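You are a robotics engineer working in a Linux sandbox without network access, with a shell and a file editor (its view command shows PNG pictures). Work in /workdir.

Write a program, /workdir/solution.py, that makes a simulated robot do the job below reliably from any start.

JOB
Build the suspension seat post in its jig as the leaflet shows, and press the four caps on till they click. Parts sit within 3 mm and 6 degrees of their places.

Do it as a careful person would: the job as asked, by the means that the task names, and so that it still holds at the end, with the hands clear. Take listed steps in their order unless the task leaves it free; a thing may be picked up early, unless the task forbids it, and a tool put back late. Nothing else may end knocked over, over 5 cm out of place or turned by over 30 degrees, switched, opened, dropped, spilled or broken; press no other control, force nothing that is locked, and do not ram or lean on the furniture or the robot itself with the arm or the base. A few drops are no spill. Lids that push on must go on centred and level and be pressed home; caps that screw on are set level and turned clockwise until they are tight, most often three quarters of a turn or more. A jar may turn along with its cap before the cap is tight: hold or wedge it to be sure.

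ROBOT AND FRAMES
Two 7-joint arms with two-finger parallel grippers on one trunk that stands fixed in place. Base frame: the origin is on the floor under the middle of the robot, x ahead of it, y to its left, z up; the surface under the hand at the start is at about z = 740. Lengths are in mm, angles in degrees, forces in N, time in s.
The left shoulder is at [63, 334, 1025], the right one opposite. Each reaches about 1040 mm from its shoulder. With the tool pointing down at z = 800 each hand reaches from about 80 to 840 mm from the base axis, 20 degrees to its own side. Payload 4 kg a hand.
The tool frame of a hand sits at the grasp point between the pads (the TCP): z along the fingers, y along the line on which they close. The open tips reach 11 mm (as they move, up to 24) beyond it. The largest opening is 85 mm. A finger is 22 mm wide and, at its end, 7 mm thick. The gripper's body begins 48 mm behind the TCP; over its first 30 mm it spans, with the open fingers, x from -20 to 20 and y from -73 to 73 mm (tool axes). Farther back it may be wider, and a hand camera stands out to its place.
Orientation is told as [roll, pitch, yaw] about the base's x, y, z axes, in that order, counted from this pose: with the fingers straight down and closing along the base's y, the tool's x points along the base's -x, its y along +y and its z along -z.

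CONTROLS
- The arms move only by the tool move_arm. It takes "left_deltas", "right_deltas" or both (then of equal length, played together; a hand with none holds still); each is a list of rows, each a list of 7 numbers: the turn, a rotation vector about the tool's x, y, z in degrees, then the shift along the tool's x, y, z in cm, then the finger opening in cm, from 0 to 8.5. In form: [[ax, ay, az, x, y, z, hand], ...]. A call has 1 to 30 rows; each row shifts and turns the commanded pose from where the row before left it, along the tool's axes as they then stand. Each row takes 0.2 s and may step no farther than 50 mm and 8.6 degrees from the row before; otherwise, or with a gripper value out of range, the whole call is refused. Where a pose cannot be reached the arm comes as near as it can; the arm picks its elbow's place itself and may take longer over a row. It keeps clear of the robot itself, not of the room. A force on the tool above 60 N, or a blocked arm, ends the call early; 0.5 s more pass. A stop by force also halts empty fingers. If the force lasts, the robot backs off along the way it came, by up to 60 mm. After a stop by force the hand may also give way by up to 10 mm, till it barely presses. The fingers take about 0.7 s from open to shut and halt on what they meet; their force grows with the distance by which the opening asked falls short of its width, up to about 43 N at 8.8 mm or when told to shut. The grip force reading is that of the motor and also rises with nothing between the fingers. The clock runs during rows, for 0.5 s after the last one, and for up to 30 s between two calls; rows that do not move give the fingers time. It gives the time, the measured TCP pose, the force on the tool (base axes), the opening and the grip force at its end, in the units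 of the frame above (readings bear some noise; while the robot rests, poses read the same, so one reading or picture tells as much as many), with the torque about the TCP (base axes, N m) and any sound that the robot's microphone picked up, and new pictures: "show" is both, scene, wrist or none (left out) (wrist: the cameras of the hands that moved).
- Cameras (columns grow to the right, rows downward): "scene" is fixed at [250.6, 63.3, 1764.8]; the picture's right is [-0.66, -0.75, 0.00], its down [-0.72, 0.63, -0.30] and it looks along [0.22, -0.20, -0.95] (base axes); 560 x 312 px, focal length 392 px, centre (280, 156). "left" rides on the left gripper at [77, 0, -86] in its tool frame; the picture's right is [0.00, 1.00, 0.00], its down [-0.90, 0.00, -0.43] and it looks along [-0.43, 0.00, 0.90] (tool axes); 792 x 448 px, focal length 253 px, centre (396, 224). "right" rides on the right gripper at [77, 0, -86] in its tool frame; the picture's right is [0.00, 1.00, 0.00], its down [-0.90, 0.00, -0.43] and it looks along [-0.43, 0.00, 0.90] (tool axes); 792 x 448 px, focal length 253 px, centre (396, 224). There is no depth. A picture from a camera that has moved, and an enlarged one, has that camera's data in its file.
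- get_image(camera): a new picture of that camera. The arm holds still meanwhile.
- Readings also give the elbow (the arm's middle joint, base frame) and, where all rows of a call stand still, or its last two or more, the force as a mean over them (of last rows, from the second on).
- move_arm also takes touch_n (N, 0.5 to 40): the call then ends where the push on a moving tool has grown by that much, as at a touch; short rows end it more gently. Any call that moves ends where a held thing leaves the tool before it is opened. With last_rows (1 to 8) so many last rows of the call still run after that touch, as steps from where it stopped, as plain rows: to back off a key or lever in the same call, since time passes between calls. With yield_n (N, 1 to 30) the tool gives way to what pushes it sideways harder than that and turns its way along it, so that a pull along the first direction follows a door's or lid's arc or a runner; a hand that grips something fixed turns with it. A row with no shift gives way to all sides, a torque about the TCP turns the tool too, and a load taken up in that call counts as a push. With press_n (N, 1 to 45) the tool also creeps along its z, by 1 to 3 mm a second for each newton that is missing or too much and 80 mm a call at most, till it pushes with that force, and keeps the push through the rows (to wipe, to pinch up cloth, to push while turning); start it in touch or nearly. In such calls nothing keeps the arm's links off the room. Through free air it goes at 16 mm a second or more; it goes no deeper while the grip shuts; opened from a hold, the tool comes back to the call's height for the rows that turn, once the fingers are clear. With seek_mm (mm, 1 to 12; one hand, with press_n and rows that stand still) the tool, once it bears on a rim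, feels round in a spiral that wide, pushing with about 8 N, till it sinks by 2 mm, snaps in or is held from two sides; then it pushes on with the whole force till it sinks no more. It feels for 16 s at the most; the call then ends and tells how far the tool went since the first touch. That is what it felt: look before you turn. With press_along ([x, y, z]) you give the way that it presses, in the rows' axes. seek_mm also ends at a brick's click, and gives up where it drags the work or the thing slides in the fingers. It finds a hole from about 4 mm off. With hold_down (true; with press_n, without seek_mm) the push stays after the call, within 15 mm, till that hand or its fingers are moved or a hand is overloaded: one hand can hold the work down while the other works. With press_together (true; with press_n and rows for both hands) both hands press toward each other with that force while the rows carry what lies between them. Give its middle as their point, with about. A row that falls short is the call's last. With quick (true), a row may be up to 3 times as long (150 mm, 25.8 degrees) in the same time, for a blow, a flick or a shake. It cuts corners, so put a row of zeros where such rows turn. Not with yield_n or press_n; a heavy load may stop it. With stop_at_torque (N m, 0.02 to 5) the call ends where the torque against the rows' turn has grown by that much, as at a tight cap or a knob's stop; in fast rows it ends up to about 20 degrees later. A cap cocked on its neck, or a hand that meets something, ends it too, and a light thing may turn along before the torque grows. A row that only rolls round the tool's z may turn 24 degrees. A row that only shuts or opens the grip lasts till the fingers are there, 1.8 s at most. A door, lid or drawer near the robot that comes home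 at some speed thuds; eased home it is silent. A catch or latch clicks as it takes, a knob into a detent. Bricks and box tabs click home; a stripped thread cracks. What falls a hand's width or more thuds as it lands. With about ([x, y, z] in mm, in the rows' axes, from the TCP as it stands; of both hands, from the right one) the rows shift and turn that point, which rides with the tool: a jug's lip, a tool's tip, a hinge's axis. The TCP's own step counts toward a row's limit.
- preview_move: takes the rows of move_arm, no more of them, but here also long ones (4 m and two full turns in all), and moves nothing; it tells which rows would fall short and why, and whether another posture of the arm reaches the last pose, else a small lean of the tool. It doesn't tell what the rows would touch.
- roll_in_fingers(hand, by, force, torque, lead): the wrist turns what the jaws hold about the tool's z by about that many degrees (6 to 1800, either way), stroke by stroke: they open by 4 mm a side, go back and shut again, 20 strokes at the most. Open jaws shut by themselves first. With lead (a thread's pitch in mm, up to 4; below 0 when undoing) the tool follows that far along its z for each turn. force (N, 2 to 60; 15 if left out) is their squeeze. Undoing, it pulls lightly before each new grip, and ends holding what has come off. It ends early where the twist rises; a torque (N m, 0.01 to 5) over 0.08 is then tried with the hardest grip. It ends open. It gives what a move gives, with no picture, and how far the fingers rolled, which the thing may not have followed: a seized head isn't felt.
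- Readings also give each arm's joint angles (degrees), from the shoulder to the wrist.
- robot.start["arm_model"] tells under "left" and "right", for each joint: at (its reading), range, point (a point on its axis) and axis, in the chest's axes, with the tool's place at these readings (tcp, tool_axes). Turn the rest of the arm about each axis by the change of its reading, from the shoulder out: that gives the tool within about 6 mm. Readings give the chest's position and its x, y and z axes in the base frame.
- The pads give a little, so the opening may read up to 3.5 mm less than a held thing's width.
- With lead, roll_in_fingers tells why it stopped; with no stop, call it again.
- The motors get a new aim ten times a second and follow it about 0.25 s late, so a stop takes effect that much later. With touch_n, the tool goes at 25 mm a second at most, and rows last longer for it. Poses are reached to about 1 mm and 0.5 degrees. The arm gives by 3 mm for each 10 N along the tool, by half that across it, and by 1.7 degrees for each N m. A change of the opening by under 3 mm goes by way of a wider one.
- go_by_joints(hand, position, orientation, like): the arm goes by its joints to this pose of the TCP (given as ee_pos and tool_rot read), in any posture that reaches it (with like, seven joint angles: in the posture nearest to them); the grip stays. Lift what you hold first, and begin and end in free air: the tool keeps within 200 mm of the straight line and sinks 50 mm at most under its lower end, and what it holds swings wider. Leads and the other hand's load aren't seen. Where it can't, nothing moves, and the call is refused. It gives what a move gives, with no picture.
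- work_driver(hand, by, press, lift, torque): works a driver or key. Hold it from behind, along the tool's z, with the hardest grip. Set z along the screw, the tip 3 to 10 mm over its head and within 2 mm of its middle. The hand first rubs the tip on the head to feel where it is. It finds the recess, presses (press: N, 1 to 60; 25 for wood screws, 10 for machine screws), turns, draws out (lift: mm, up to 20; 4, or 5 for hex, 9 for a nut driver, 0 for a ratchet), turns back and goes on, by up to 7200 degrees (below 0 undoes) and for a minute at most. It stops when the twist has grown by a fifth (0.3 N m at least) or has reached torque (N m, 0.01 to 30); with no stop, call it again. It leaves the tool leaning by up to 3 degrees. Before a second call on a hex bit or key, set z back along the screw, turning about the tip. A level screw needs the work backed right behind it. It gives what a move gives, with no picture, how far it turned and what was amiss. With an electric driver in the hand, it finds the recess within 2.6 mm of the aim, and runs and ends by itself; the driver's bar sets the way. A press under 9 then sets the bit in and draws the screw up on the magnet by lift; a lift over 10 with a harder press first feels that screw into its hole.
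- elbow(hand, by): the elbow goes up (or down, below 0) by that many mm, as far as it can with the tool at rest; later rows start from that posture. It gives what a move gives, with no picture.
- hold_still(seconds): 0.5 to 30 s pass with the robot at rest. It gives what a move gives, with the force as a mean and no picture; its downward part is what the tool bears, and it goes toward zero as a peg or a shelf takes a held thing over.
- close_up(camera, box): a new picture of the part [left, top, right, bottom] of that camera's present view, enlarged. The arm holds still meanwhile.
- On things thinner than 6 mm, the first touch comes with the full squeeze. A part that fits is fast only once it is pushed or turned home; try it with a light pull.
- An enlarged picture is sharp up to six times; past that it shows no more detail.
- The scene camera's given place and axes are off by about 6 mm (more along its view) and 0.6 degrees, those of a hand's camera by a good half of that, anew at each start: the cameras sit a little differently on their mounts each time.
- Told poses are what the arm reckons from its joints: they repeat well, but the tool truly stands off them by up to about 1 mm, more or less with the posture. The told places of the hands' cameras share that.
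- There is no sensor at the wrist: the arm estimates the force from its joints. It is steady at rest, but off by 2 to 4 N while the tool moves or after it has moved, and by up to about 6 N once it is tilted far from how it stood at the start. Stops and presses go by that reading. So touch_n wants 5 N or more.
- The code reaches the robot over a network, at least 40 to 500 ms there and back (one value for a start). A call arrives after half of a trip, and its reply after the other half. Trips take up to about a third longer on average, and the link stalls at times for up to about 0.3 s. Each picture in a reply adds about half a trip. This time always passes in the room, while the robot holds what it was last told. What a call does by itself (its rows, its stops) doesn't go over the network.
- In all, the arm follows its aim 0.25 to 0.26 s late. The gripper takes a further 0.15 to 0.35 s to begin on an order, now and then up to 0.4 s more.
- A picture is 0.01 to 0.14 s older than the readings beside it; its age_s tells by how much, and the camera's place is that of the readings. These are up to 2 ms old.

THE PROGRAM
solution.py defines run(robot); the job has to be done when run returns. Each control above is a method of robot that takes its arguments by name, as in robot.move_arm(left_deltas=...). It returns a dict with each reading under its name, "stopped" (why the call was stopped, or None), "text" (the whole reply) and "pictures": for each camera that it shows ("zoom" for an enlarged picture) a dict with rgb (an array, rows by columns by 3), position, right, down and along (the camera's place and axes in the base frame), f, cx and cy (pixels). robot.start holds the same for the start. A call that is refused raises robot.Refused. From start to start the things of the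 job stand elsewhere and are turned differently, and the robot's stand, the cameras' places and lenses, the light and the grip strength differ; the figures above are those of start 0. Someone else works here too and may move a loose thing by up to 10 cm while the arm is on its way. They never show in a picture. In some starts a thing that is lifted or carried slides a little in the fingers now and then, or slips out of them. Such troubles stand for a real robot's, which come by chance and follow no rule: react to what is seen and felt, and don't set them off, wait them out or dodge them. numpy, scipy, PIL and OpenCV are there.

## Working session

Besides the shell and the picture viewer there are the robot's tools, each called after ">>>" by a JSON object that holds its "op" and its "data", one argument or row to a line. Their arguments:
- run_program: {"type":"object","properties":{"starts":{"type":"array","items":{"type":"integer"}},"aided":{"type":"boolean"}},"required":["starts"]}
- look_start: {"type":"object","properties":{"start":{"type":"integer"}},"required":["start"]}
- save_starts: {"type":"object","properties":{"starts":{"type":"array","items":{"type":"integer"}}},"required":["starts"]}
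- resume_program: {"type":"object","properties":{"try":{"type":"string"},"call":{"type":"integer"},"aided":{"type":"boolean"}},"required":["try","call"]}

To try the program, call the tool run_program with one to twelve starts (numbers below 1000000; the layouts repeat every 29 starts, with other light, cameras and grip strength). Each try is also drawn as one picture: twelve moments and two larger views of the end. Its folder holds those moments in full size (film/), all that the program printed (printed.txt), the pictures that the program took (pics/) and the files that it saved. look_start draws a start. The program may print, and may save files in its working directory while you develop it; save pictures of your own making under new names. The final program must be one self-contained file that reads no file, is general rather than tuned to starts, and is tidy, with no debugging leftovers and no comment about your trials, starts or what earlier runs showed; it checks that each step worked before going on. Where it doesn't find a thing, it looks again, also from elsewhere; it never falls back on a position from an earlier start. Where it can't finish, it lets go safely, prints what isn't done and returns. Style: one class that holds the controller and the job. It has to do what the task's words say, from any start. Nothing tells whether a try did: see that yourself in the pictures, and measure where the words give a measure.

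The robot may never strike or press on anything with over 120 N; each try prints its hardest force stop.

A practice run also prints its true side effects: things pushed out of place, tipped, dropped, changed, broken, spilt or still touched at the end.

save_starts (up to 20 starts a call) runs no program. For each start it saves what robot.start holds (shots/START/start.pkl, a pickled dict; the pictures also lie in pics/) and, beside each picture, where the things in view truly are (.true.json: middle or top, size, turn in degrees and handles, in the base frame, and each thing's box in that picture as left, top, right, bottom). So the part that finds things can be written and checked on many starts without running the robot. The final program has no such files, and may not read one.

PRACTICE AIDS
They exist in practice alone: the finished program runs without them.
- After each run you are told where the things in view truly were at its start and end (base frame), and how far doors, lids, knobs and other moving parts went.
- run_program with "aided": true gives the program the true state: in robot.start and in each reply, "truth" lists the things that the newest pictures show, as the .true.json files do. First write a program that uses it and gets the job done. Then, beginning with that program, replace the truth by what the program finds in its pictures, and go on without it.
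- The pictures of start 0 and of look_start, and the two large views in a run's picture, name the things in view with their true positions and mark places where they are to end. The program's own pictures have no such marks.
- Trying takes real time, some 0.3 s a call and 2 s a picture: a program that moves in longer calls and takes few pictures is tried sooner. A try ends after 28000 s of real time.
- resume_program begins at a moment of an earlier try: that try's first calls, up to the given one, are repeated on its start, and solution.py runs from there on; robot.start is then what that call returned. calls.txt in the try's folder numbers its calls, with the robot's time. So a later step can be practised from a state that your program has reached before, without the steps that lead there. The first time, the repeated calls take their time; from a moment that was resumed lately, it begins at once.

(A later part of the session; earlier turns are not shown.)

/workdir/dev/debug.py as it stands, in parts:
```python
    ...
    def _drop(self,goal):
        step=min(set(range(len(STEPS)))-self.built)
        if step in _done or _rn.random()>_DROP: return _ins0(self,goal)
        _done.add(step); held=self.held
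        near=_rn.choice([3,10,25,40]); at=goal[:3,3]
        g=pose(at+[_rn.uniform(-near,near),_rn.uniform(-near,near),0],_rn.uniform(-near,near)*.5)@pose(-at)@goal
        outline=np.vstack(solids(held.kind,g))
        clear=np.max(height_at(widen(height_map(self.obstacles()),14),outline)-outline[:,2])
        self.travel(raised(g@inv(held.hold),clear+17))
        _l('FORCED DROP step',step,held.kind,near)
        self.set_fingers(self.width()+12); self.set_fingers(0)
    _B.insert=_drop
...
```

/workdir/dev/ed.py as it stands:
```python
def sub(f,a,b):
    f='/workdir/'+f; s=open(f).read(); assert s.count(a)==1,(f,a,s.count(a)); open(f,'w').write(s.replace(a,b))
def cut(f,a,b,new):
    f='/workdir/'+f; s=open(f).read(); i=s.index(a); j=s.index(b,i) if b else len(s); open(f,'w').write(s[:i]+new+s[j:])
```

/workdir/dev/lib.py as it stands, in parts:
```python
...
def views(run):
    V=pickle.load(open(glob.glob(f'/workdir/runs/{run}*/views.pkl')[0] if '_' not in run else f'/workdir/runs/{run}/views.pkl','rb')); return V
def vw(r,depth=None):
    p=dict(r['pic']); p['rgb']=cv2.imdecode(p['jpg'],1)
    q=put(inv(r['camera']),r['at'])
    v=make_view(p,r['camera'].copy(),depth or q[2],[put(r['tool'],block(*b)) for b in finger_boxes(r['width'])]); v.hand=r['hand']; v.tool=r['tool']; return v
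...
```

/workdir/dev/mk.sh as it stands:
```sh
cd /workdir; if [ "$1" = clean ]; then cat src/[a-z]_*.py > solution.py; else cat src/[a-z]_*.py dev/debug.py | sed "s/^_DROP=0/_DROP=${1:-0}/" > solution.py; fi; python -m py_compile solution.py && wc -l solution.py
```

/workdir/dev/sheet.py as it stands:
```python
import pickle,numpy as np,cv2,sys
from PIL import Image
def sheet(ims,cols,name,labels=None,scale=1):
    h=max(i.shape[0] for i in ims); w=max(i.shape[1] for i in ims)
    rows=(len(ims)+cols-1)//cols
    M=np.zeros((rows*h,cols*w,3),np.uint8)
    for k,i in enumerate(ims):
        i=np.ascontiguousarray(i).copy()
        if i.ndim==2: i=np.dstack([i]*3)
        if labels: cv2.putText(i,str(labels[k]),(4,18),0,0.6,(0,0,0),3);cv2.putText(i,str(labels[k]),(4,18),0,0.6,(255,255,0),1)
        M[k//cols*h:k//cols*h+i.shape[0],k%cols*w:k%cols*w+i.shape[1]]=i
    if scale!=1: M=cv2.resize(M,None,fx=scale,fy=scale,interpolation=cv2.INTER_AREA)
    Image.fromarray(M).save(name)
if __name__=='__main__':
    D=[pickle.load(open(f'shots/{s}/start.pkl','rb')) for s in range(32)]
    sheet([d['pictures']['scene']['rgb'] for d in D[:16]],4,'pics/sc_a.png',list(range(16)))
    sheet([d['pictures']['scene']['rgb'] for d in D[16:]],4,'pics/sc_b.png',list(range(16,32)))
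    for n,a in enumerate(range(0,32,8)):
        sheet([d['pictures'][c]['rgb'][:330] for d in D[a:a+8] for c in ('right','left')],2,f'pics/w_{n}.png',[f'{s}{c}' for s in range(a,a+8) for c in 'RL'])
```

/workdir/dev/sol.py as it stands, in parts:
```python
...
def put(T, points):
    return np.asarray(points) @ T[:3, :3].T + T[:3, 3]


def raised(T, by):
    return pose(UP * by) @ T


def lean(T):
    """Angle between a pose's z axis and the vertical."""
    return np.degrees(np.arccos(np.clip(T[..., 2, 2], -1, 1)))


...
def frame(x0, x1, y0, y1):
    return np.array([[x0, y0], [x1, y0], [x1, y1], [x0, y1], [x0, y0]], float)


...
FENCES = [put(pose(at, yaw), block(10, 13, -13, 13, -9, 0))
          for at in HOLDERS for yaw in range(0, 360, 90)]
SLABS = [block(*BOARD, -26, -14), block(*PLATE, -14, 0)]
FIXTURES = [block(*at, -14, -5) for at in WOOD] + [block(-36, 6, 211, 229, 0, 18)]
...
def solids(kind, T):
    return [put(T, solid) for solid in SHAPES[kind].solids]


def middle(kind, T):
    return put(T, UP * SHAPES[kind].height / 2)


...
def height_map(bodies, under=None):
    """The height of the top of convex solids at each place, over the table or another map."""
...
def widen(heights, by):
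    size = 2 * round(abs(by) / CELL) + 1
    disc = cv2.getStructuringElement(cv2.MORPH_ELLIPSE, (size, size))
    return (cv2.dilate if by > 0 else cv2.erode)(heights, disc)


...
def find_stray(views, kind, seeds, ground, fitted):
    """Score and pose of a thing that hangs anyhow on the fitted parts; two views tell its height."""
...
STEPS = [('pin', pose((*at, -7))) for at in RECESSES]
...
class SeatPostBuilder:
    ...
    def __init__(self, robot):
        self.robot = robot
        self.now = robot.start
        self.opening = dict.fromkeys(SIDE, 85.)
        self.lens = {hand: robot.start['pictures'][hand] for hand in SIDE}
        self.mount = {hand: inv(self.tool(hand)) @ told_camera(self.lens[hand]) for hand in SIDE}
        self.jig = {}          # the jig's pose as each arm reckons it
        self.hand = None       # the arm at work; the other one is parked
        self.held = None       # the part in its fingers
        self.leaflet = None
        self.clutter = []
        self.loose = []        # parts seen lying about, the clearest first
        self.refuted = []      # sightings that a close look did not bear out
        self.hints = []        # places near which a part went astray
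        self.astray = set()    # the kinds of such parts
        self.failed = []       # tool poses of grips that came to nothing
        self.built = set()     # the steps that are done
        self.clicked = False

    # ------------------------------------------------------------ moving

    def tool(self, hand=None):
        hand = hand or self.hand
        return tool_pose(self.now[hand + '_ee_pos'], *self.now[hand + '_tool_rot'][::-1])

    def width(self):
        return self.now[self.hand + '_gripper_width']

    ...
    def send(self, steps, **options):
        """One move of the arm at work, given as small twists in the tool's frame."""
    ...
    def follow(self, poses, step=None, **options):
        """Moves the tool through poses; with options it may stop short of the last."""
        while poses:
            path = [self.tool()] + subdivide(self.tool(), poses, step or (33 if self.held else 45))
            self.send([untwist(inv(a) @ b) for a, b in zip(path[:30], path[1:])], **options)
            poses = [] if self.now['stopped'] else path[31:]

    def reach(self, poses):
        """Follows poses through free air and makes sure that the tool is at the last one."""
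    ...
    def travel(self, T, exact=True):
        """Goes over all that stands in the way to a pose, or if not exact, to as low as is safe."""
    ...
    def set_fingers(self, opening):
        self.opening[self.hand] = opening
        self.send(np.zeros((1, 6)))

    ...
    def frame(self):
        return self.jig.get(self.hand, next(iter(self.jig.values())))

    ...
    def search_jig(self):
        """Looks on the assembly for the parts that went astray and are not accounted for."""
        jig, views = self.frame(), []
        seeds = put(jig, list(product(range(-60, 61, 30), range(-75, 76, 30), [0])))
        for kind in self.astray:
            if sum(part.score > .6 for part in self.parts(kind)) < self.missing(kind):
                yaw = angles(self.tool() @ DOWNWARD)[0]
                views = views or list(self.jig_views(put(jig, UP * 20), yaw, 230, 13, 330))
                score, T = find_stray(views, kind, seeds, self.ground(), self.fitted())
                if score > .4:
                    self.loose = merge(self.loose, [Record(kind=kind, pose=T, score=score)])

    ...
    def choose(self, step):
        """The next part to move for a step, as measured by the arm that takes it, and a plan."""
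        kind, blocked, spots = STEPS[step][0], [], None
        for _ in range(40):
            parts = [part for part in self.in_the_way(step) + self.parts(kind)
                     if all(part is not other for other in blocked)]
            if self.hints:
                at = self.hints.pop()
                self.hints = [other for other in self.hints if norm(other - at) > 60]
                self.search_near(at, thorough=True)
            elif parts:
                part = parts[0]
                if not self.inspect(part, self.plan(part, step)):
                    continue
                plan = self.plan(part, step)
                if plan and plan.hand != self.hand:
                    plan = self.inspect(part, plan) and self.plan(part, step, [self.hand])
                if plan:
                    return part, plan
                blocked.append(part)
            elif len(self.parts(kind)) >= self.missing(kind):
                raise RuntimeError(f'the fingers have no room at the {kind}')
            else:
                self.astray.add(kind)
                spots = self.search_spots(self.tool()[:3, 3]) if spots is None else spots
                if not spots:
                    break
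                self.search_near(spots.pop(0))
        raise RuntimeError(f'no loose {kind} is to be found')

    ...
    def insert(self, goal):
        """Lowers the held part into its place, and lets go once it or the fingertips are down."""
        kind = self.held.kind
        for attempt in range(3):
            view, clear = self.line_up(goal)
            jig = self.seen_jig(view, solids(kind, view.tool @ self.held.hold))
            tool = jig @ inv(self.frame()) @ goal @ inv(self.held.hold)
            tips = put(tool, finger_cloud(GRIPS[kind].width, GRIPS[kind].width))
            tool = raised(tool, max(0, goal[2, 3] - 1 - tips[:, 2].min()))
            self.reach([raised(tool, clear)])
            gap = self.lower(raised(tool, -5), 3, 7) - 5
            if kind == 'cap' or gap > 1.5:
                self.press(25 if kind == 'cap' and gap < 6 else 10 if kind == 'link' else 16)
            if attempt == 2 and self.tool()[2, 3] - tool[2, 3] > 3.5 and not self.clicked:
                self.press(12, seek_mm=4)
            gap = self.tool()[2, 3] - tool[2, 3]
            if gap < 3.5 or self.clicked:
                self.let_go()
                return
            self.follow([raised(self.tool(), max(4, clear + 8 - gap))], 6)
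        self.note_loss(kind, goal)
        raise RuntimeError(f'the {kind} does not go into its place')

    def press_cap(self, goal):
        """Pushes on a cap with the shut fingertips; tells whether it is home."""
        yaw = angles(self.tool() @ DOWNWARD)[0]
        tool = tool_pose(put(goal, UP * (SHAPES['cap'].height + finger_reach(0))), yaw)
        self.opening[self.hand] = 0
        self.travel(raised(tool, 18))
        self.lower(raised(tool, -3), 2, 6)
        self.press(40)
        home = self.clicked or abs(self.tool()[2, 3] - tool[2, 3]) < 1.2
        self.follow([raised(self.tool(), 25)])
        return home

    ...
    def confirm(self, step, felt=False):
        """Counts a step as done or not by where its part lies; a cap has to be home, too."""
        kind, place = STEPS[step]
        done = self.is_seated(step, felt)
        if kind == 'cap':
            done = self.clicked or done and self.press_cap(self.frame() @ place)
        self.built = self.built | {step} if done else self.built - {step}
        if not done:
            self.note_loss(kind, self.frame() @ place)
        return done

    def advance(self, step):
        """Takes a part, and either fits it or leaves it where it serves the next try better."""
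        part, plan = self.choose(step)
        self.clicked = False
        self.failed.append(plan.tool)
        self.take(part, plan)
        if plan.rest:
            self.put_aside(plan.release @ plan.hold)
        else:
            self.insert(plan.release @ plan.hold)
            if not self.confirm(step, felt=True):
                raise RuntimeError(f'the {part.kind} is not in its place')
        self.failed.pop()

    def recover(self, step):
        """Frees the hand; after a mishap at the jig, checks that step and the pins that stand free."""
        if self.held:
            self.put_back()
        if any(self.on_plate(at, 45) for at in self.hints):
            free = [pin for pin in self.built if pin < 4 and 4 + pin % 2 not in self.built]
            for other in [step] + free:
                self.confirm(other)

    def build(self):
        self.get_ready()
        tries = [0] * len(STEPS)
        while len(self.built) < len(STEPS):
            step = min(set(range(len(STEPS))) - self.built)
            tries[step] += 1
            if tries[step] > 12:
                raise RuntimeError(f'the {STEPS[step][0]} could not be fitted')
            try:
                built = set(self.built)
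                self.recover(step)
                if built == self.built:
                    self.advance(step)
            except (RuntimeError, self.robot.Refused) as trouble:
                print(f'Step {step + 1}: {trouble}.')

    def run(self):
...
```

>>> {"op": "run_program", "data": {
  "starts": [2,3,5,6],
  "aided": true
}}

```text
start 2: the program ran to its end; ended at 933 s after 409 calls; force stops 0; side effects: none; picture: runs/015_start2/film.png
truly, at the start (base frame, mm): pivot pin middle [547.0, -191.0, 777.0], turned -167.0 degrees; red link middle [385.0, -275.0, 763.0], turned -90.0 degrees; pivot pin middle [393.0, -350.0, 777.0], turned -155.0 degrees; red link middle [430.0, -275.0, 763.0], turned -90.0 degrees; pivot pin middle [231.0, -260.0, 777.0], turned -82.0 degrees; red link middle [475.0, -275.0, 763.0], turned -90.0 degrees; pivot pin middle [416.0, -41.0, 777.0], turned -74.0 degrees; red link middle [520.0, -275.0, 763.0], turned -90.0 degrees; seat post middle [480.0, 75.0, 773.0], turned -90.0 degrees; saddle cradle middle [480.0, -140.0, 773.0], turned 90.0 degrees; rubber damper middle [347.0, 282.0, 764.0], turned 171.0 degrees; pin cap middle [434.0, 371.0, 746.0], turned 32.0 degrees; pin cap middle [423.0, 305.0, 758.0], turned -24.0 degrees; pin cap middle [532.0, 269.0, 758.0], turned -178.0 degrees; pin cap middle [329.0, 393.0, 746.0], turned 98.0 degrees; post leaflet middle [716.0, 83.0, 873.0], turned -80.0 degrees
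truly, at the end (base frame, mm): pivot pin middle [369.0, -104.0, 784.0], turned 178.0 degrees; red link middle [355.0, -73.0, 799.0], turned -65.0 degrees; pivot pin middle [292.0, -40.0, 784.0], turned -98.0 degrees; red link middle [306.0, -72.0, 769.0], turned -65.0 degrees; red link middle [307.0, -73.0, 799.0], turned -65.0 degrees; pivot pin middle [339.0, -40.0, 784.0], turned -59.0 degrees; red link middle [354.0, -73.0, 769.0], turned -65.0 degrees; seat post middle [316.0, 75.0, 784.0], turned -90.0 degrees; saddle cradle middle [346.0, -111.0, 784.0], turned 90.0 degrees; rubber damper middle [330.0, -73.0, 783.0], turned 95.0 degrees; pin cap middle [292.0, -40.0, 808.0], turned -29.0 degrees; pin cap middle [322.0, -104.0, 808.0], turned -73.0 degrees; pin cap middle [369.0, -104.0, 808.0], turned 136.0 degrees; pin cap middle [339.0, -40.0, 808.0], turned 37.0 degrees
Step 3: the pin is not in its place.
Step 5: the link slipped out of the fingers.
Step 10: the link slipped out of the fingers.
Step 14: the cap slipped out of the fingers.
The seat post is built and its four caps are on.

start 3: the program ran to its end; ended at 4243 s after 1245 calls; force stops 0; side effects: none; picture: runs/015_start3/film.png
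truly, at the start (base frame, mm): pivot pin middle [516.0, -263.0, 777.0], turned -4.0 degrees; red link middle [485.0, -175.0, 763.0], turned -90.0 degrees; pivot pin middle [447.0, -87.0, 777.0], turned -55.0 degrees; red link middle [530.0, -175.0, 763.0], turned -90.0 degrees; pivot pin middle [519.0, 58.0, 777.0], turned 113.0 degrees; red link middle [575.0, -175.0, 763.0], turned -90.0 degrees; pivot pin middle [676.0, -27.0, 765.0], turned -107.0 degrees; red link middle [620.0, -175.0, 763.0], turned -90.0 degrees; seat post middle [580.0, 175.0, 773.0], turned -90.0 degrees; saddle cradle middle [580.0, -40.0, 773.0], turned 90.0 degrees; rubber damper middle [664.0, 247.0, 758.0], turned 113.0 degrees; pin cap middle [333.0, 54.0, 758.0], turned 121.0 degrees; pin cap middle [639.0, 194.0, 758.0], turned -92.0 degrees; pin cap middle [408.0, 353.0, 758.0], turned -112.0 degrees; pin cap middle [576.0, 449.0, 746.0], turned -69.0 degrees; post jig middle [430.0, 118.0, 768.0], turned -90.0 degrees
truly, at the end (base frame, mm): pivot pin middle [439.0, 60.0, 784.0], turned -12.0 degrees; red link middle [406.0, 28.0, 769.0], turned -65.0 degrees; pivot pin middle [391.0, 60.0, 784.0], turned -40.0 degrees; red link middle [530.0, -175.0, 763.0], turned -90.0 degrees; pivot pin middle [421.0, -3.0, 784.0], turned 97.0 degrees; red link middle [575.0, -175.0, 763.0], turned -90.0 degrees; pivot pin middle [469.0, -4.0, 784.0], turned -146.0 degrees; red link middle [454.0, 28.0, 769.0], turned -64.0 degrees; seat post middle [415.0, 176.0, 784.0], turned -90.0 degrees; saddle cradle middle [448.0, -63.0, 772.0], turned -87.0 degrees; rubber damper middle [664.0, 247.0, 758.0], turned 113.0 degrees; pin cap middle [333.0, 54.0, 758.0], turned 121.0 degrees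; pin cap middle [639.0, 194.0, 758.0], turned -92.0 degrees; pin cap middle [408.0, 353.0, 758.0], turned -112.0 degrees; pin cap middle [576.0, 449.0, 746.0], turned -69.0 degrees
Step 2: the pin is not in its place.
Step 3: the pin is not in its place.
Step 4: the pin slipped out of the fingers.
Step 7: the post slipped out of the fingers.
Step 8: the cradle slipped out of the fingers.
Step 8: no loose cradle is to be found.
Step 8: no loose cradle is to be found.
Step 8: no loose cradle is to be found.
Step 8: no loose cradle is to be found.
Step 8: no loose cradle is to be found.
Step 8: no loose cradle is to be found.
Step 8: no loose cradle is to be found.
Step 8: no loose cradle is to be found.
Step 8: no loose cradle is to be found.
Step 8: no loose cradle is to be found.
Step 8: no loose cradle is to be found.
Not finished: the cradle could not be fitted. Still to be fitted: cradle, damper, link, link, cap, cap, cap, cap.

start 5: the program ran to its end; ended at 1007 s after 376 calls; force stops 0; side effects: none; picture: runs/015_start5/film.png
truly, at the start (base frame, mm): pivot pin middle [407.0, -223.0, 777.0], turned -151.0 degrees; red link middle [485.0, -175.0, 763.0], turned -90.0 degrees; pivot pin middle [369.0, -64.0, 777.0], turned -109.0 degrees; red link middle [530.0, -175.0, 763.0], turned -90.0 degrees; pivot pin middle [671.0, 49.0, 765.0], turned 51.0 degrees; red link middle [575.0, -175.0, 763.0], turned -90.0 degrees; pivot pin middle [336.0, -23.0, 777.0], turned -83.0 degrees; red link middle [620.0, -175.0, 763.0], turned -90.0 degrees; seat post middle [580.0, 175.0, 773.0], turned -90.0 degrees; saddle cradle middle [580.0, -40.0, 773.0], turned 90.0 degrees; rubber damper middle [351.0, 407.0, 764.0], turned 83.0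 degrees; pin cap middle [683.0, 297.0, 746.0], turned 163.0 degrees; pin cap middle [699.0, 214.0, 746.0], turned 154.0 degrees; pin cap middle [715.0, 348.0, 746.0], turned 106.0 degrees; pin cap middle [513.0, 187.0, 758.0], turned -16.0 degrees; post jig middle [430.0, 118.0, 768.0], turned -90.0 degrees
truly, at the end (base frame, mm): pivot pin middle [391.0, 60.0, 784.0], turned -137.0 degrees; red link middle [406.0, 28.0, 769.0], turned -65.0 degrees; pivot pin middle [421.0, -4.0, 784.0], turned -93.0 degrees; red link middle [455.0, 28.0, 769.0], turned -65.0 degrees; pivot pin middle [469.0, -4.0, 784.0], turned 34.0 degrees; red link middle [454.0, 27.0, 799.0], turned -65.0 degrees; pivot pin middle [439.0, 60.0, 784.0], turned -66.0 degrees; red link middle [406.0, 28.0, 799.0], turned -66.0 degrees; seat post middle [416.0, 175.0, 784.0], turned -90.0 degrees; saddle cradle middle [445.0, -11.0, 784.0], turned 90.0 degrees; rubber damper middle [430.0, 27.0, 783.0], turned -133.0 degrees; pin cap middle [683.0, 297.0, 746.0], turned 163.0 degrees; pin cap middle [439.0, 60.0, 808.0], turned 122.0 degrees; pin cap middle [715.0, 348.0, 746.0], turned 106.0 degrees; pin cap middle [391.0, 60.0, 808.0], turned -146.0 degrees
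Step 2: the pin slipped out of the fingers.
Step 3: the pin is not in its place.
Step 8: the cradle slipped out of the fingers.
Step 9: the damper slipped out of the fingers.
Step 12: the cap slipped out of the fingers.
Step 13: the cap slipped out of the fingers.
The seat post is built and its four caps are on.

start 6: the program ran to its end; ended at 3979 s after 1181 calls; force stops 0; side effects: none; picture: runs/015_start6/film.png
truly, at the start (base frame, mm): pivot pin middle [339.0, 156.0, 777.0], turned 57.0 degrees; red link middle [485.0, -175.0, 763.0], turned -90.0 degrees; pivot pin middle [494.0, -86.0, 777.0], turned -61.0 degrees; red link middle [530.0, -175.0, 763.0], turned -90.0 degrees; pivot pin middle [354.0, -208.0, 777.0], turned 106.0 degrees; red link middle [575.0, -175.0, 763.0], turned -90.0 degrees; pivot pin middle [424.0, -269.0, 777.0], turned 140.0 degrees; red link middle [620.0, -175.0, 763.0], turned -90.0 degrees; seat post middle [580.0, 175.0, 773.0], turned -90.0 degrees; saddle cradle middle [580.0, -40.0, 773.0], turned 90.0 degrees; rubber damper middle [667.0, 161.0, 758.0], turned -44.0 degrees; pin cap middle [334.0, 355.0, 758.0], turned -113.0 degrees; pin cap middle [343.0, 302.0, 758.0], turned 13.0 degrees; pin cap middle [452.0, 389.0, 758.0], turned -147.0 degrees; pin cap middle [541.0, 504.0, 746.0], turned 51.0 degrees; post jig middle [430.0, 118.0, 768.0], turned -90.0 degrees
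truly, at the end (base frame, mm): pivot pin middle [439.0, 60.0, 784.0], turned 57.0 degrees; red link middle [407.0, 28.0, 769.0], turned -65.0 degrees; pivot pin middle [391.0, 60.0, 784.0], turned -60.0 degrees; red link middle [530.0, -175.0, 763.0], turned -90.0 degrees; pivot pin middle [469.0, -4.0, 784.0], turned 121.0 degrees; red link middle [575.0, -175.0, 763.0], turned -90.0 degrees; pivot pin middle [421.0, -4.0, 784.0], turned 155.0 degrees; red link middle [455.0, 28.0, 769.0], turned -65.0 degrees; seat post middle [416.0, 176.0, 784.0], turned -90.0 degrees; saddle cradle middle [434.0, 17.0, 795.0], turned -147.0 degrees; rubber damper middle [667.0, 161.0, 758.0], turned -45.0 degrees; pin cap middle [334.0, 355.0, 758.0], turned -113.0 degrees; pin cap middle [343.0, 302.0, 758.0], turned 13.0 degrees; pin cap middle [452.0, 389.0, 758.0], turned -147.0 degrees; pin cap middle [541.0, 504.0, 746.0], turned 51.0 degrees
Step 5: the link slipped out of the fingers.
Step 8: the cradle slipped out of the fingers.
Step 8: no loose cradle is to be found.
Step 8: no loose cradle is to be found.
Step 8: no loose cradle is to be found.
Step 8: no loose cradle is to be found.
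Step 8: no loose cradle is to be found.
Step 8: no loose cradle is to be found.
Step 8: no loose cradle is to be found.
Step 8: no loose cradle is to be found.
Step 8: no loose cradle is to be found.
Step 8: no loose cradle is to be found.
Step 8: no loose cradle is to be found.
Not finished: the cradle could not be fitted. Still to be fitted: cradle, damper, link, link, cap, cap, cap, cap.
```

```bash
cd /workdir; cat > dev/lg.sh <<'EOF'
# a run's log, compact: sh lg.sh RUN
grep -v "^stock\|  plan \|^cal\|!! \(advance\|reach\|insert\)" /workdir/runs/$1/log.txt | sed 's/stopped in row [0-9]* ([a-z]* hand): //; s/the force on the tool changed/touch/; s/  */ /g; s/ prior ERR.*//' | cut -c1-170
EOF
sh dev/lg.sh 015_start5 | awk '/DONE step 10/{p=1} p'; echo; sh dev/lg.sh 015_start2 | grep -B5 -A10 "NOT step 2" | head -40
```

```text
DONE step 10 link 829.2 pic 91 0.74 ERR [ 0.2 0.7 -1. ] tilt 0/0 cpu 279
 inspect cap pic 92 0.97 [513.7 188. 752. ] [174.3 -0. 0. ] ERR [ 0.7 1. -0.2] tilt 0/0
 mv 850.1 {'touch_n': 8} [513.5, 187.9, 778.1] F [-0.6, -0.1, 1.2] w 31.5 
 took 851.6 18.5 [-0.4 0. 26.4] [180. -0. 180.]
FORCED DROP step 11 cap 10
NOT step 11 cap 864.0 pic 94 0.16 ERR [-140.6 -73.6 49.8] tilt 0/0 cpu 289
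 search_jig 871.4 None
 search_near 871.4 None
 stray cap pics [97, 98] seeds 1 0.32 [402.5 97.6 792.6] [157.9 82.1 161.9] ERR [-123.3 -36.8 33.3] tilt 98/0 cpu 2
 REFUTED cap pic 98 0.32 [434.6 113.6 804.8] [-179.7 82.3 0. ] ERR [-103.7 -20.5 47.2] tilt 82/0
 search_jig 912.7 None
 search_near 912.7 None
 inspect cap pic 101 0.94 [531.9 134.5 752. ] [-0. -0. 0.] ERR [-0.1 0.5 -0.2] tilt 0/0
 mv 929.1 {'touch_n': 8} [532.1, 133.7, 779.0] F [-0.1, -0.1, -0.1] w 31.5 
 took 930.6 17.6 [ 0.5 0. 27.6] [180. -0. 180.]
 held cap pic 102 0.75 shift [-1.4 -0.3 -0. ] turn [ 0. -0. 0.] ERR [-0.7 0.5 -0.9] tilt 0/1
 mv 939.0 {'touch_n': 7} [392.0, 60.1, 829.2] F [-1.2, 0.2, 0.4] w 17.6 touch ['heard: snap']
 mv 941.0 {'press_n': 25} [393.3, 58.8, 825.1] F [-3.7, 3.7, 22.1] w 17.6 
DONE step 11 cap 944.7 click pic 103 0.93 ERR [-0.2 -0.3 -0.2] tilt 0/0 cpu 307
 inspect cap pic 104 0.95 [698.5 214.3 740. ] [ 2.4 -0. 0. ] ERR [-0.5 0.3 -0.2] tilt 0/0
 mv 959.2 {'touch_n': 8} [697.6, 214.2, 766.2] F [0.0, 0.2, 1.1] w 30.9 
 took 960.9 18.1 [ 0.5 0. 26.5] [180. -0. 180.]
FORCED DROP step 12 cap 3
 mv 982.2 {'touch_n': 6} [439.1, 59.8, 839.0] F [0.3, 1.9, 0.6] w 0.0 touch ['heard: snap']
 mv 984.0 {'press_n': 40} [441.3, 58.6, 838.0] F [-5.7, 5.6, 39.2] w 0.0 
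 press_cap 985.3 True
DONE step 12 cap 985.3 click pic 106 0.80 ERR [-1.2 1. -2.2] tilt 0/0 cpu 311
DONE step 13 cap 991.4 click pic 108 0.17 ERR [-18.3 -63.5 -0.2] tilt 0/0 cpu 312
DONE step 14 cap 998.1 click pic 110 0.18 ERR [ 29.7 -63.3 -0.2] tilt 0/0 cpu 312

DONE step 1 pin 139.5 pic 21 0.61 ERR [ 0.3 -0. -0.1] tilt 0/0 cpu 65
 inspect pin pic 23 0.72 [ 231.3 -259.7 752.3] [-73.9 -0. 0. ] ERR [0.3 0.3 0.2] tilt 0/0
 mv 152.6 {'touch_n': 8} [231.0, -259.8, 801.0] F [0.7, 1.3, 1.7] w 22.8 
 took 153.8 9.9 [ 0.3 0. 48.8] [180. -0. 180.]
FORCED DROP step 2 pin 40
NOT step 2 pin 163.7 pic 25 0.29 ERR [ -1.2 9.6 -54.1] tilt 0/0 cpu 67
 mv 168.9 {'touch_n': 6} [232.0, -259.4, 818.0] F [0.1, 1.8, 1.4] w 9.9 touch 
 set_down 172.2 None
 put_back 172.2 None
NOT step 2 pin 178.1 pic 27 0.24 ERR [-18.2 -63.4 -0.1] tilt 0/0 cpu 67
DONE step 0 pin 183.2 pic 29 0.61 ERR [ 0.3 0. -0.1] tilt 0/0 cpu 68
DONE step 1 pin 188.2 pic 31 0.63 ERR [ 0.3 -0. -0.1] tilt 0/0 cpu 68
 stray pin pics [34, 35] seeds 30 0.38 [ 319.9 -104.1 762.6] [-2.5 25.6 -8.5] ERR [ -8. -60.8 0.7] tilt 27/0 cpu 30
 search_jig 227.0 None
 search_near 227.0 None
 inspect pin pic 37 0.70 [ 232.2 -259.6 752.3] [-86.2 -0. 0. ] ERR [ 0.2 -0.6 0.2] tilt 0/0
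 mv 285.8 {'touch_n': 8} [231.8, -258.8, 800.3] F [0.6, 0.8, 0.7] w 22.8 
 took 287.1 9.9 [ 0.9 0. 48.1] [180. -0. 180.]
 held pin pic 38 0.46 shift [-0.9 0.1 -0. ] turn [ 0. -0. -0.] ERR [0.4 0.2 0.1] tilt 0/0
 mv 294.6 {'touch_n': 7} [321.2, -103.6, 807.3] F [0.6, 0.9, 1.1] w 9.9 touch 
```

```bash
cd /workdir; for r in 3 6; do sh dev/lg.sh 015_start$r | awk '/FORCED DROP step 7/{p=1} p' | grep -v "search_near\|search_jig" | head -5; done; for r in 2 3 5 6; do sh dev/lg.sh 015_start$r | grep "FORCED\|stray\|REFUTED\|!!" | grep -v "stray cradle.*seeds 30\|no loose"; done
```

```text
FORCED DROP step 7 cradle 10
NOT step 7 cradle 807.5 pic 103 0.07 ERR [-2.6 53.7 11. ] tilt 0/163 cpu 320
 stray cradle pics [106, 107] seeds 30 0.31 [393.9 113.3 748.5] [ 90.7 0.8 -23.8] ERR [-65.1 176.3 -15.2] tilt 24/163 cpu 60
 stray cradle pics [110, 111] seeds 30 0.30 [394. 109.1 748.8] [ 90.6 0.9 -23.9] ERR [-65. 172.1 -14.9] tilt 24/163 cpu 53
 stray cradle pics [114, 115] seeds 30 0.31 [393.8 106.1 748.5] [ 90.5 1. -23.3] ERR [-65.1 169.2 -15.1] tilt 23/163 cpu 56
FORCED DROP step 7 cradle 25
NOT step 7 cradle 398.4 pic 57 0.07 ERR [ 10.8 -27. -12. ] tilt 0/100 cpu 100
 stray cradle pics [60, 61] seeds 30 0.30 [393.8 111.2 748.6] [ 90.2 0.7 -23.5] ERR [-51.2 94.3 -38. ] tilt 23/100 cpu 62
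 stray cap pics [62, 63] seeds 1 0.28 [419.4 89.1 785.6] [89.7 82.6 -0.9] ERR [ 76.3 -206.7 27.9] tilt 83/0 cpu 1
 REFUTED cap pic 63 0.28 [440.7 95.7 801.3] [179.8 71. 0. ] ERR [ 91.8 -206.3 44.9] tilt 71/0
FORCED DROP step 2 pin 40
 stray pin pics [34, 35] seeds 30 0.38 [ 319.9 -104.1 762.6] [-2.5 25.6 -8.5] ERR [ -8. -60.8 0.7] tilt 27/0 cpu 30
 stray link pics [57, 58] seeds 30 0.10 [ 311.7 -150.7 760. ] [86.6 0. 0. ] ERR [-41.3 37.3 3. ] tilt 0/6 cpu 40
FORCED DROP step 9 link 25
 stray link pics [80, 81] seeds 30 0.65 [327.7 -76.2 796.1] [25.4 0.1 -0. ] ERR [ 0.7 -0.2 -0.9] tilt 0/0 cpu 44
 stray link pics [82, 83] seeds 1 0.71 [327.8 -76.1 796.4] [25.3 0.1 -0.2] ERR [ 0.8 -0.1 -0.6] tilt 0/0 cpu 2
FORCED DROP step 13 cap 40
 stray cap pics [102, 103] seeds 1 0.84 [ 301.6 -122.8 766.1] [ 0. -0. 0.] ERR [ 0.6 0.2 -0.1] tilt 0/0 cpu 2
 stray cap pics [104, 105] seeds 1 0.91 [ 300.9 -122.2 766. ] [ 0. -0. 0.] ERR [-0.1 0.8 -0.2] tilt 0/0 cpu 2
FORCED DROP step 1 pin 25
 stray pin pics [29, 30] seeds 30 0.39 [419.3 -2.7 760.3] [ 0.2 23. 0.5] ERR [ 38.2 -62.9 -0.8] tilt 23/0 cpu 27
FORCED DROP step 2 pin 10
 stray pin pics [45, 46] seeds 30 0.37 [419.4 -2.6 760.5] [ 1.1 23.3 3.6] ERR [ -9.6 -63.9 -0.8] tilt 24/0 cpu 19
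FORCED DROP step 3 pin 40
FORCED DROP step 6 post 40
 stray post pics [77, 78] seeds 30 0.60 [441.8 78.3 772.6] [ 8.6 -5.1 -0. ] ERR [-0.4 0.3 -0.5] tilt 5/5 cpu 82
 REFUTED cap pic 82 0.25 [447.8 129.7 776.4] [ 11.7 83. 180. ] ERR [108.7 74.5 17.1] tilt 97/0
 REFUTED cap pic 86 0.31 [419.2 119.3 776.8] [-171.4 81.1 180. ] ERR [92.3 66.2 17.3] tilt 99/0
 REFUTED cap pic 90 0.15 [430.6 220. 774.9] [-170.3 83.4 0. ] ERR [ 16.4 -134. 17.1] tilt 83/0
 REFUTED cap pic 94 0.26 [439.3 162.8 774.9] [-172.7 82.3 0. ] ERR [100.1 108. 17.2] tilt 82/0
 stray post pics [97, 98] seeds 1 0.84 [441.9 78.4 772.9] [ 8.6 -5.1 -0. ] ERR [-0.4 0.4 -0.2] tilt 5/5 cpu 5
FORCED DROP step 7 cradle 10
 stray pin pics [26, 27] seeds 30 0.39 [418.7 -3.3 760.2] [ 0.4 22.9 1. ] ERR [ 37.5 -63.7 -0.9] tilt 23/0 cpu 28
 stray pin pics [30, 31] seeds 30 0.38 [418.7 -3.1 760.2] [ 1.2 22.9 3.6] ERR [ 37.6 -64.5 -0.9] tilt 23/0 cpu 27
FORCED DROP step 2 pin 40
 stray pin pics [47, 48] seeds 30 0.37 [418.6 -3. 760.1] [ 1.2 23. 4. ] ERR [-10.4 -64.6 -1.1] tilt 23/0 cpu 30
FORCED DROP step 7 cradle 3
FORCED DROP step 8 damper 3
 stray damper pics [79, 80] seeds 30 0.79 [426.3 18.8 793.4] [68.6 39.1 -8.8] ERR [0.3 0.6 0.3] tilt 40/40 cpu 11
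 stray damper pics [81, 82] seeds 1 0.73 [425.9 18.9 793.8] [101.3 38.5 12.3] ERR [-0. 0.7 0.7] tilt 40/40 cpu 2
FORCED DROP step 11 cap 10
 stray cap pics [97, 98] seeds 1 0.32 [402.5 97.6 792.6] [157.9 82.1 161.9] ERR [-123.3 -36.8 33.3] tilt 98/0 cpu 2
 REFUTED cap pic 98 0.32 [434.6 113.6 804.8] [-179.7 82.3 0. ] ERR [-103.7 -20.5 47.2] tilt 82/0
FORCED DROP step 12 cap 3
FORCED DROP step 4 link 10
 stray link pics [44, 45] seeds 1 0.77 [432.9 37.2 766.2] [23.4 -0.1 -0.1] ERR [-0.1 0.2 -0.8] tilt 0/179 cpu 2
FORCED DROP step 7 cradle 25
 stray cap pics [62, 63] seeds 1 0.28 [419.4 89.1 785.6] [89.7 82.6 -0.9] ERR [ 76.3 -206.7 27.9] tilt 83/0 cpu 1
 REFUTED cap pic 63 0.28 [440.7 95.7 801.3] [179.8 71. 0. ] ERR [ 91.8 -206.3 44.9] tilt 71/0
 stray cap pics [68, 69] seeds 1 0.37 [465.7 35.6 820.2] [-106.2 85.3 8.6] ERR [ 120. -272.1 62.3] tilt 85/0 cpu 2
 REFUTED cap pic 69 0.37 [466. 31.2 780. ] [ 67.6 90. 180. ] ERR [ 120.6 -276.6 21.5] tilt 90/0
 stray cap pics [74, 75] seeds 1 0.39 [441.4 20.1 781.9] [-96.5 76.7 13.2] ERR [ 96.3 -287.7 24.8] tilt 77/0 cpu 2
 REFUTED cap pic 75 0.39 [447.7 -2.5 774.7] [155.7 76.3 0. ] ERR [ 99.1 -302. 17.7] tilt 76/0
```

```bash
cd /workdir/dev; python -c "
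from lib import *
ims=[]
for run,ns in (('015_start3',(102,106)),('015_start6',(56,60))):
    V=views(run); ims.append(np.hstack([vw(V[n]).rgb for n in ns]))
cv2.imwrite('/tmp/s.png',np.vstack(ims)[...,::-1])
V=views('014_start22')
for ns,seeds in (((28,29),None),((23,24),1)):
    vs=[vw(V[n]) for n in ns]; r=V[ns[0]]; J=r['jig'][r['hand']]
    fit=[(STEPS[s][0],J@STEPS[s][1]) for s in r['built']]
    g=widen(height_map([put(J,b) for b in SLABS+FIXTURES+FENCES]+[b for p in fit for b in solids(*p)]),-2)
    sd=put(J,list(product(range(-60,61,30),range(-75,76,30),[0]))) if not seeds else [put(J,[12,28,0])]
    s,T=find_stray(vs,'pin',sd,g,fit); print(s,middle('pin',T),lean(T))
"
```

```text
0.6749343369141684 [492.7  -93.97 785.96] 11.805268494973337
0.6602606805677892 [492.61 -94.03 786.4 ] 11.77207599653822
```

View /tmp/s.png

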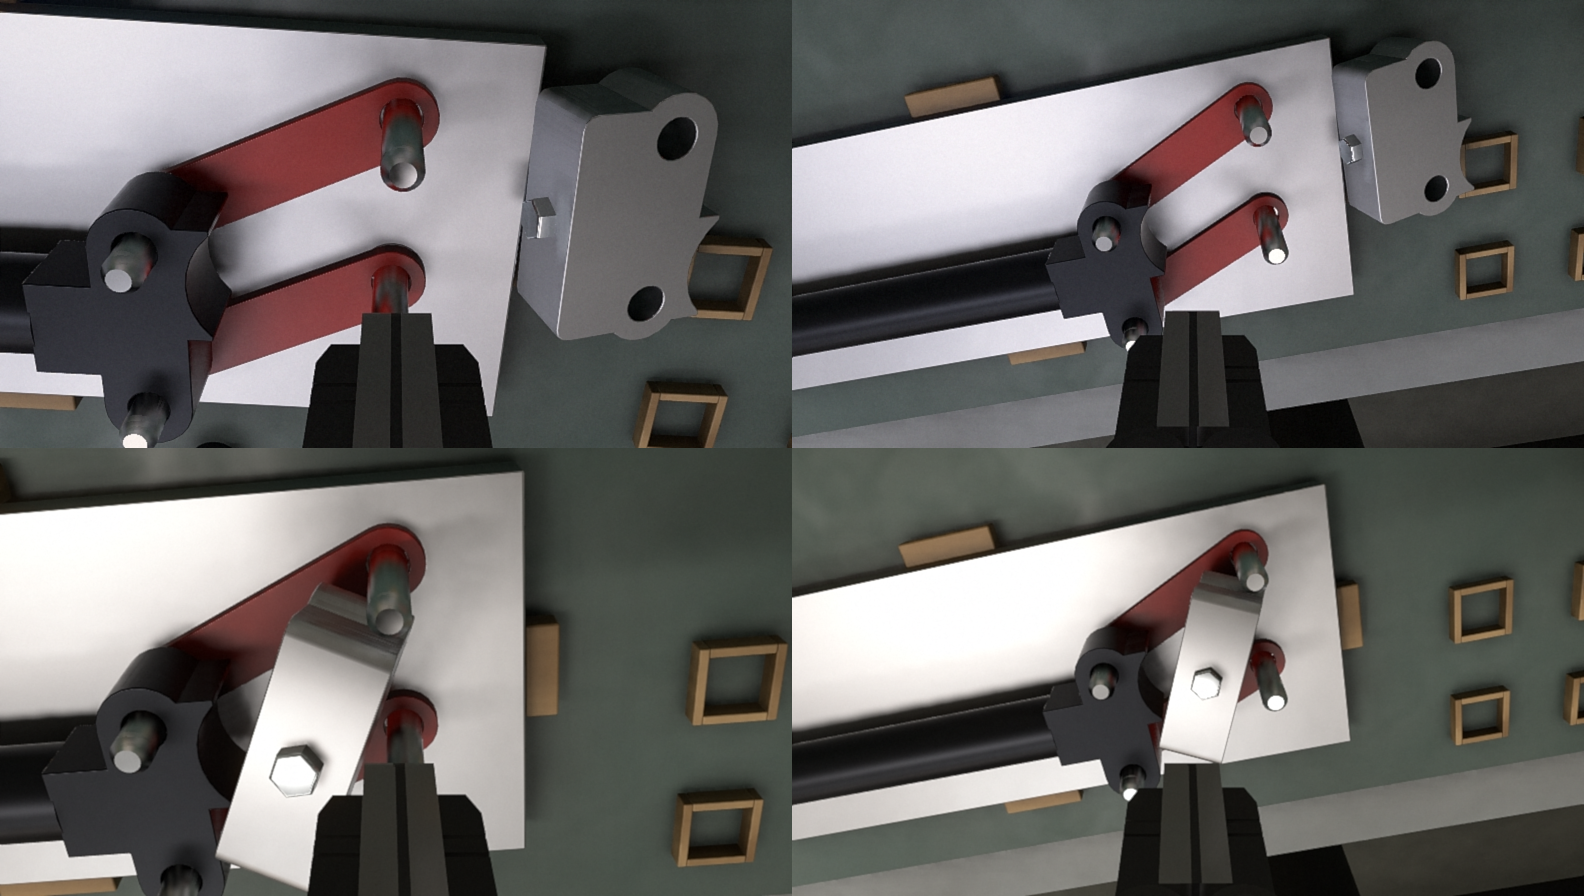

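```bash
cd /workdir; cat > /tmp/e3.py <<'EOF'
import sys; sys.path.insert(0,'/workdir/dev')
from ed import *
G,V,S,M,J=['src/%s.py'%n for n in ('a_geometry','b_vision','c_search','d_motion','e_job')]
sub(J,'''        self.clicked = False

    # ---''','''        self.clicked = False   # whether the latest push was answered by a click

    # ---''')
sub(J,'''        self.travel(raised(tool, 18))
''','''        self.travel(raised(tool, 18))
        self.clicked = False
''')
sub(J,'''            self.reach([raised(tool, clear)])
''','''            self.reach([raised(tool, clear)])
            self.clicked = False
''')
sub(J,'''        part, plan = self.choose(step)
        self.clicked = False
''','''        part, plan = self.choose(step)
''')
sub(J,"done = self.clicked or done and self.press_cap(self.frame() @ place)","done = felt and self.clicked or done and self.press_cap(self.frame() @ place)")
sub(J,'''            for other in [step] + free:
                self.confirm(other)
''','''            if all([self.confirm(other) for other in [step] + free]):
                self.hints = []
''')
sub(J,"        raise RuntimeError(f'no loose {kind} is to be found')","        raise LookupError(f'no loose {kind} is to be found')")
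sub(J,'''            except (RuntimeError, self.robot.Refused) as trouble:
                print(f'Step {step + 1}: {trouble}.')
''','''            except (RuntimeError, LookupError, self.robot.Refused) as trouble:
                print(f'Step {step + 1}: {trouble}.')
                tries[step] += 4 * isinstance(trouble, LookupError)
''')
sub(J,"                if score > .4:\n                    self.loose","                if score > .45:\n                    self.loose")
sub('dev/debug.py',"self.set_fingers(self.width()+12); self.set_fingers(0)","self.held=None; self.set_fingers(self.width()+12); self.send(np.zeros((3,6))); self.follow([raised(self.tool(),40)]); self.held=Record(kind=held.kind,hold=held.hold); self.set_fingers(0)")
EOF
python /tmp/e3.py; cd dev;  python -c "
from lib import *
import re
for run in sorted(glob.glob('/workdir/runs/01[2-5]_*')):
    L=open(run+'/log.txt').read().split('\n'); took=None
    for i,l in enumerate(L):
        if l.startswith('  took'): took=float(l.split()[1]); forced=False
        if l.startswith('  mv') or l.startswith('     mv'):
            if 'touch_n\': 8' in l: pick=l[l.index('['):l.index(']')+1]
        if 'FORCED' in l: forced=True
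        if '!! advance' in l and 'slipped' in l and not forced:
            m=[x for x in L[i-6:i] if 'mv' in x][-1]
            print(run[-11:],l.split()[4],'%.1f s'%(float(l.split()[2])-took),'from',pick,'at',m[m.index('['):m.index(']')+1])
"
```

```text
013_start27 link 1.5 s from [480.9, -224.4, 786.3] at [472.0, -208.7, 851.8]
013_start27 cap 3.5 s from [525.5, 349.8, 779.0] at [503.4, 97.2, 853.1]
/013_start8 link 2.4 s from [518.6, -323.8, 785.3] at [444.1, -212.0, 850.7]
/013_start9 cradle 2.1 s from [548.0, -89.9, 794.0] at [443.6, -71.5, 859.7]
014_start12 cap 5.0 s from [436.0, 200.8, 777.3] at [472.0, 79.0, 787.5]
014_start12 cap 3.4 s from [481.5, 46.2, 778.3] at [366.9, -105.0, 849.7]
014_start23 cradle 2.6 s from [498.7, -139.9, 794.1] at [381.6, -112.0, 859.4]
/014_start4 pin 2.5 s from [553.0, -315.8, 801.2] at [499.5, -161.6, 837.2]
/014_start4 cradle 1.9 s from [547.2, -90.4, 793.6] at [462.4, -77.1, 858.0]
/014_start4 link 3.6 s from [568.9, -224.2, 786.3] at [360.7, -22.6, 849.4]
/014_start4 link 8.4 s from [524.7, -224.6, 785.3] at [356.7, -23.8, 828.6]
/015_start2 link 2.7 s from [384.8, -279.8, 785.5] at [310.0, -75.3, 849.3]
/015_start5 pin 2.3 s from [368.1, -63.3, 800.8] at [414.6, 5.9, 844.2]
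```

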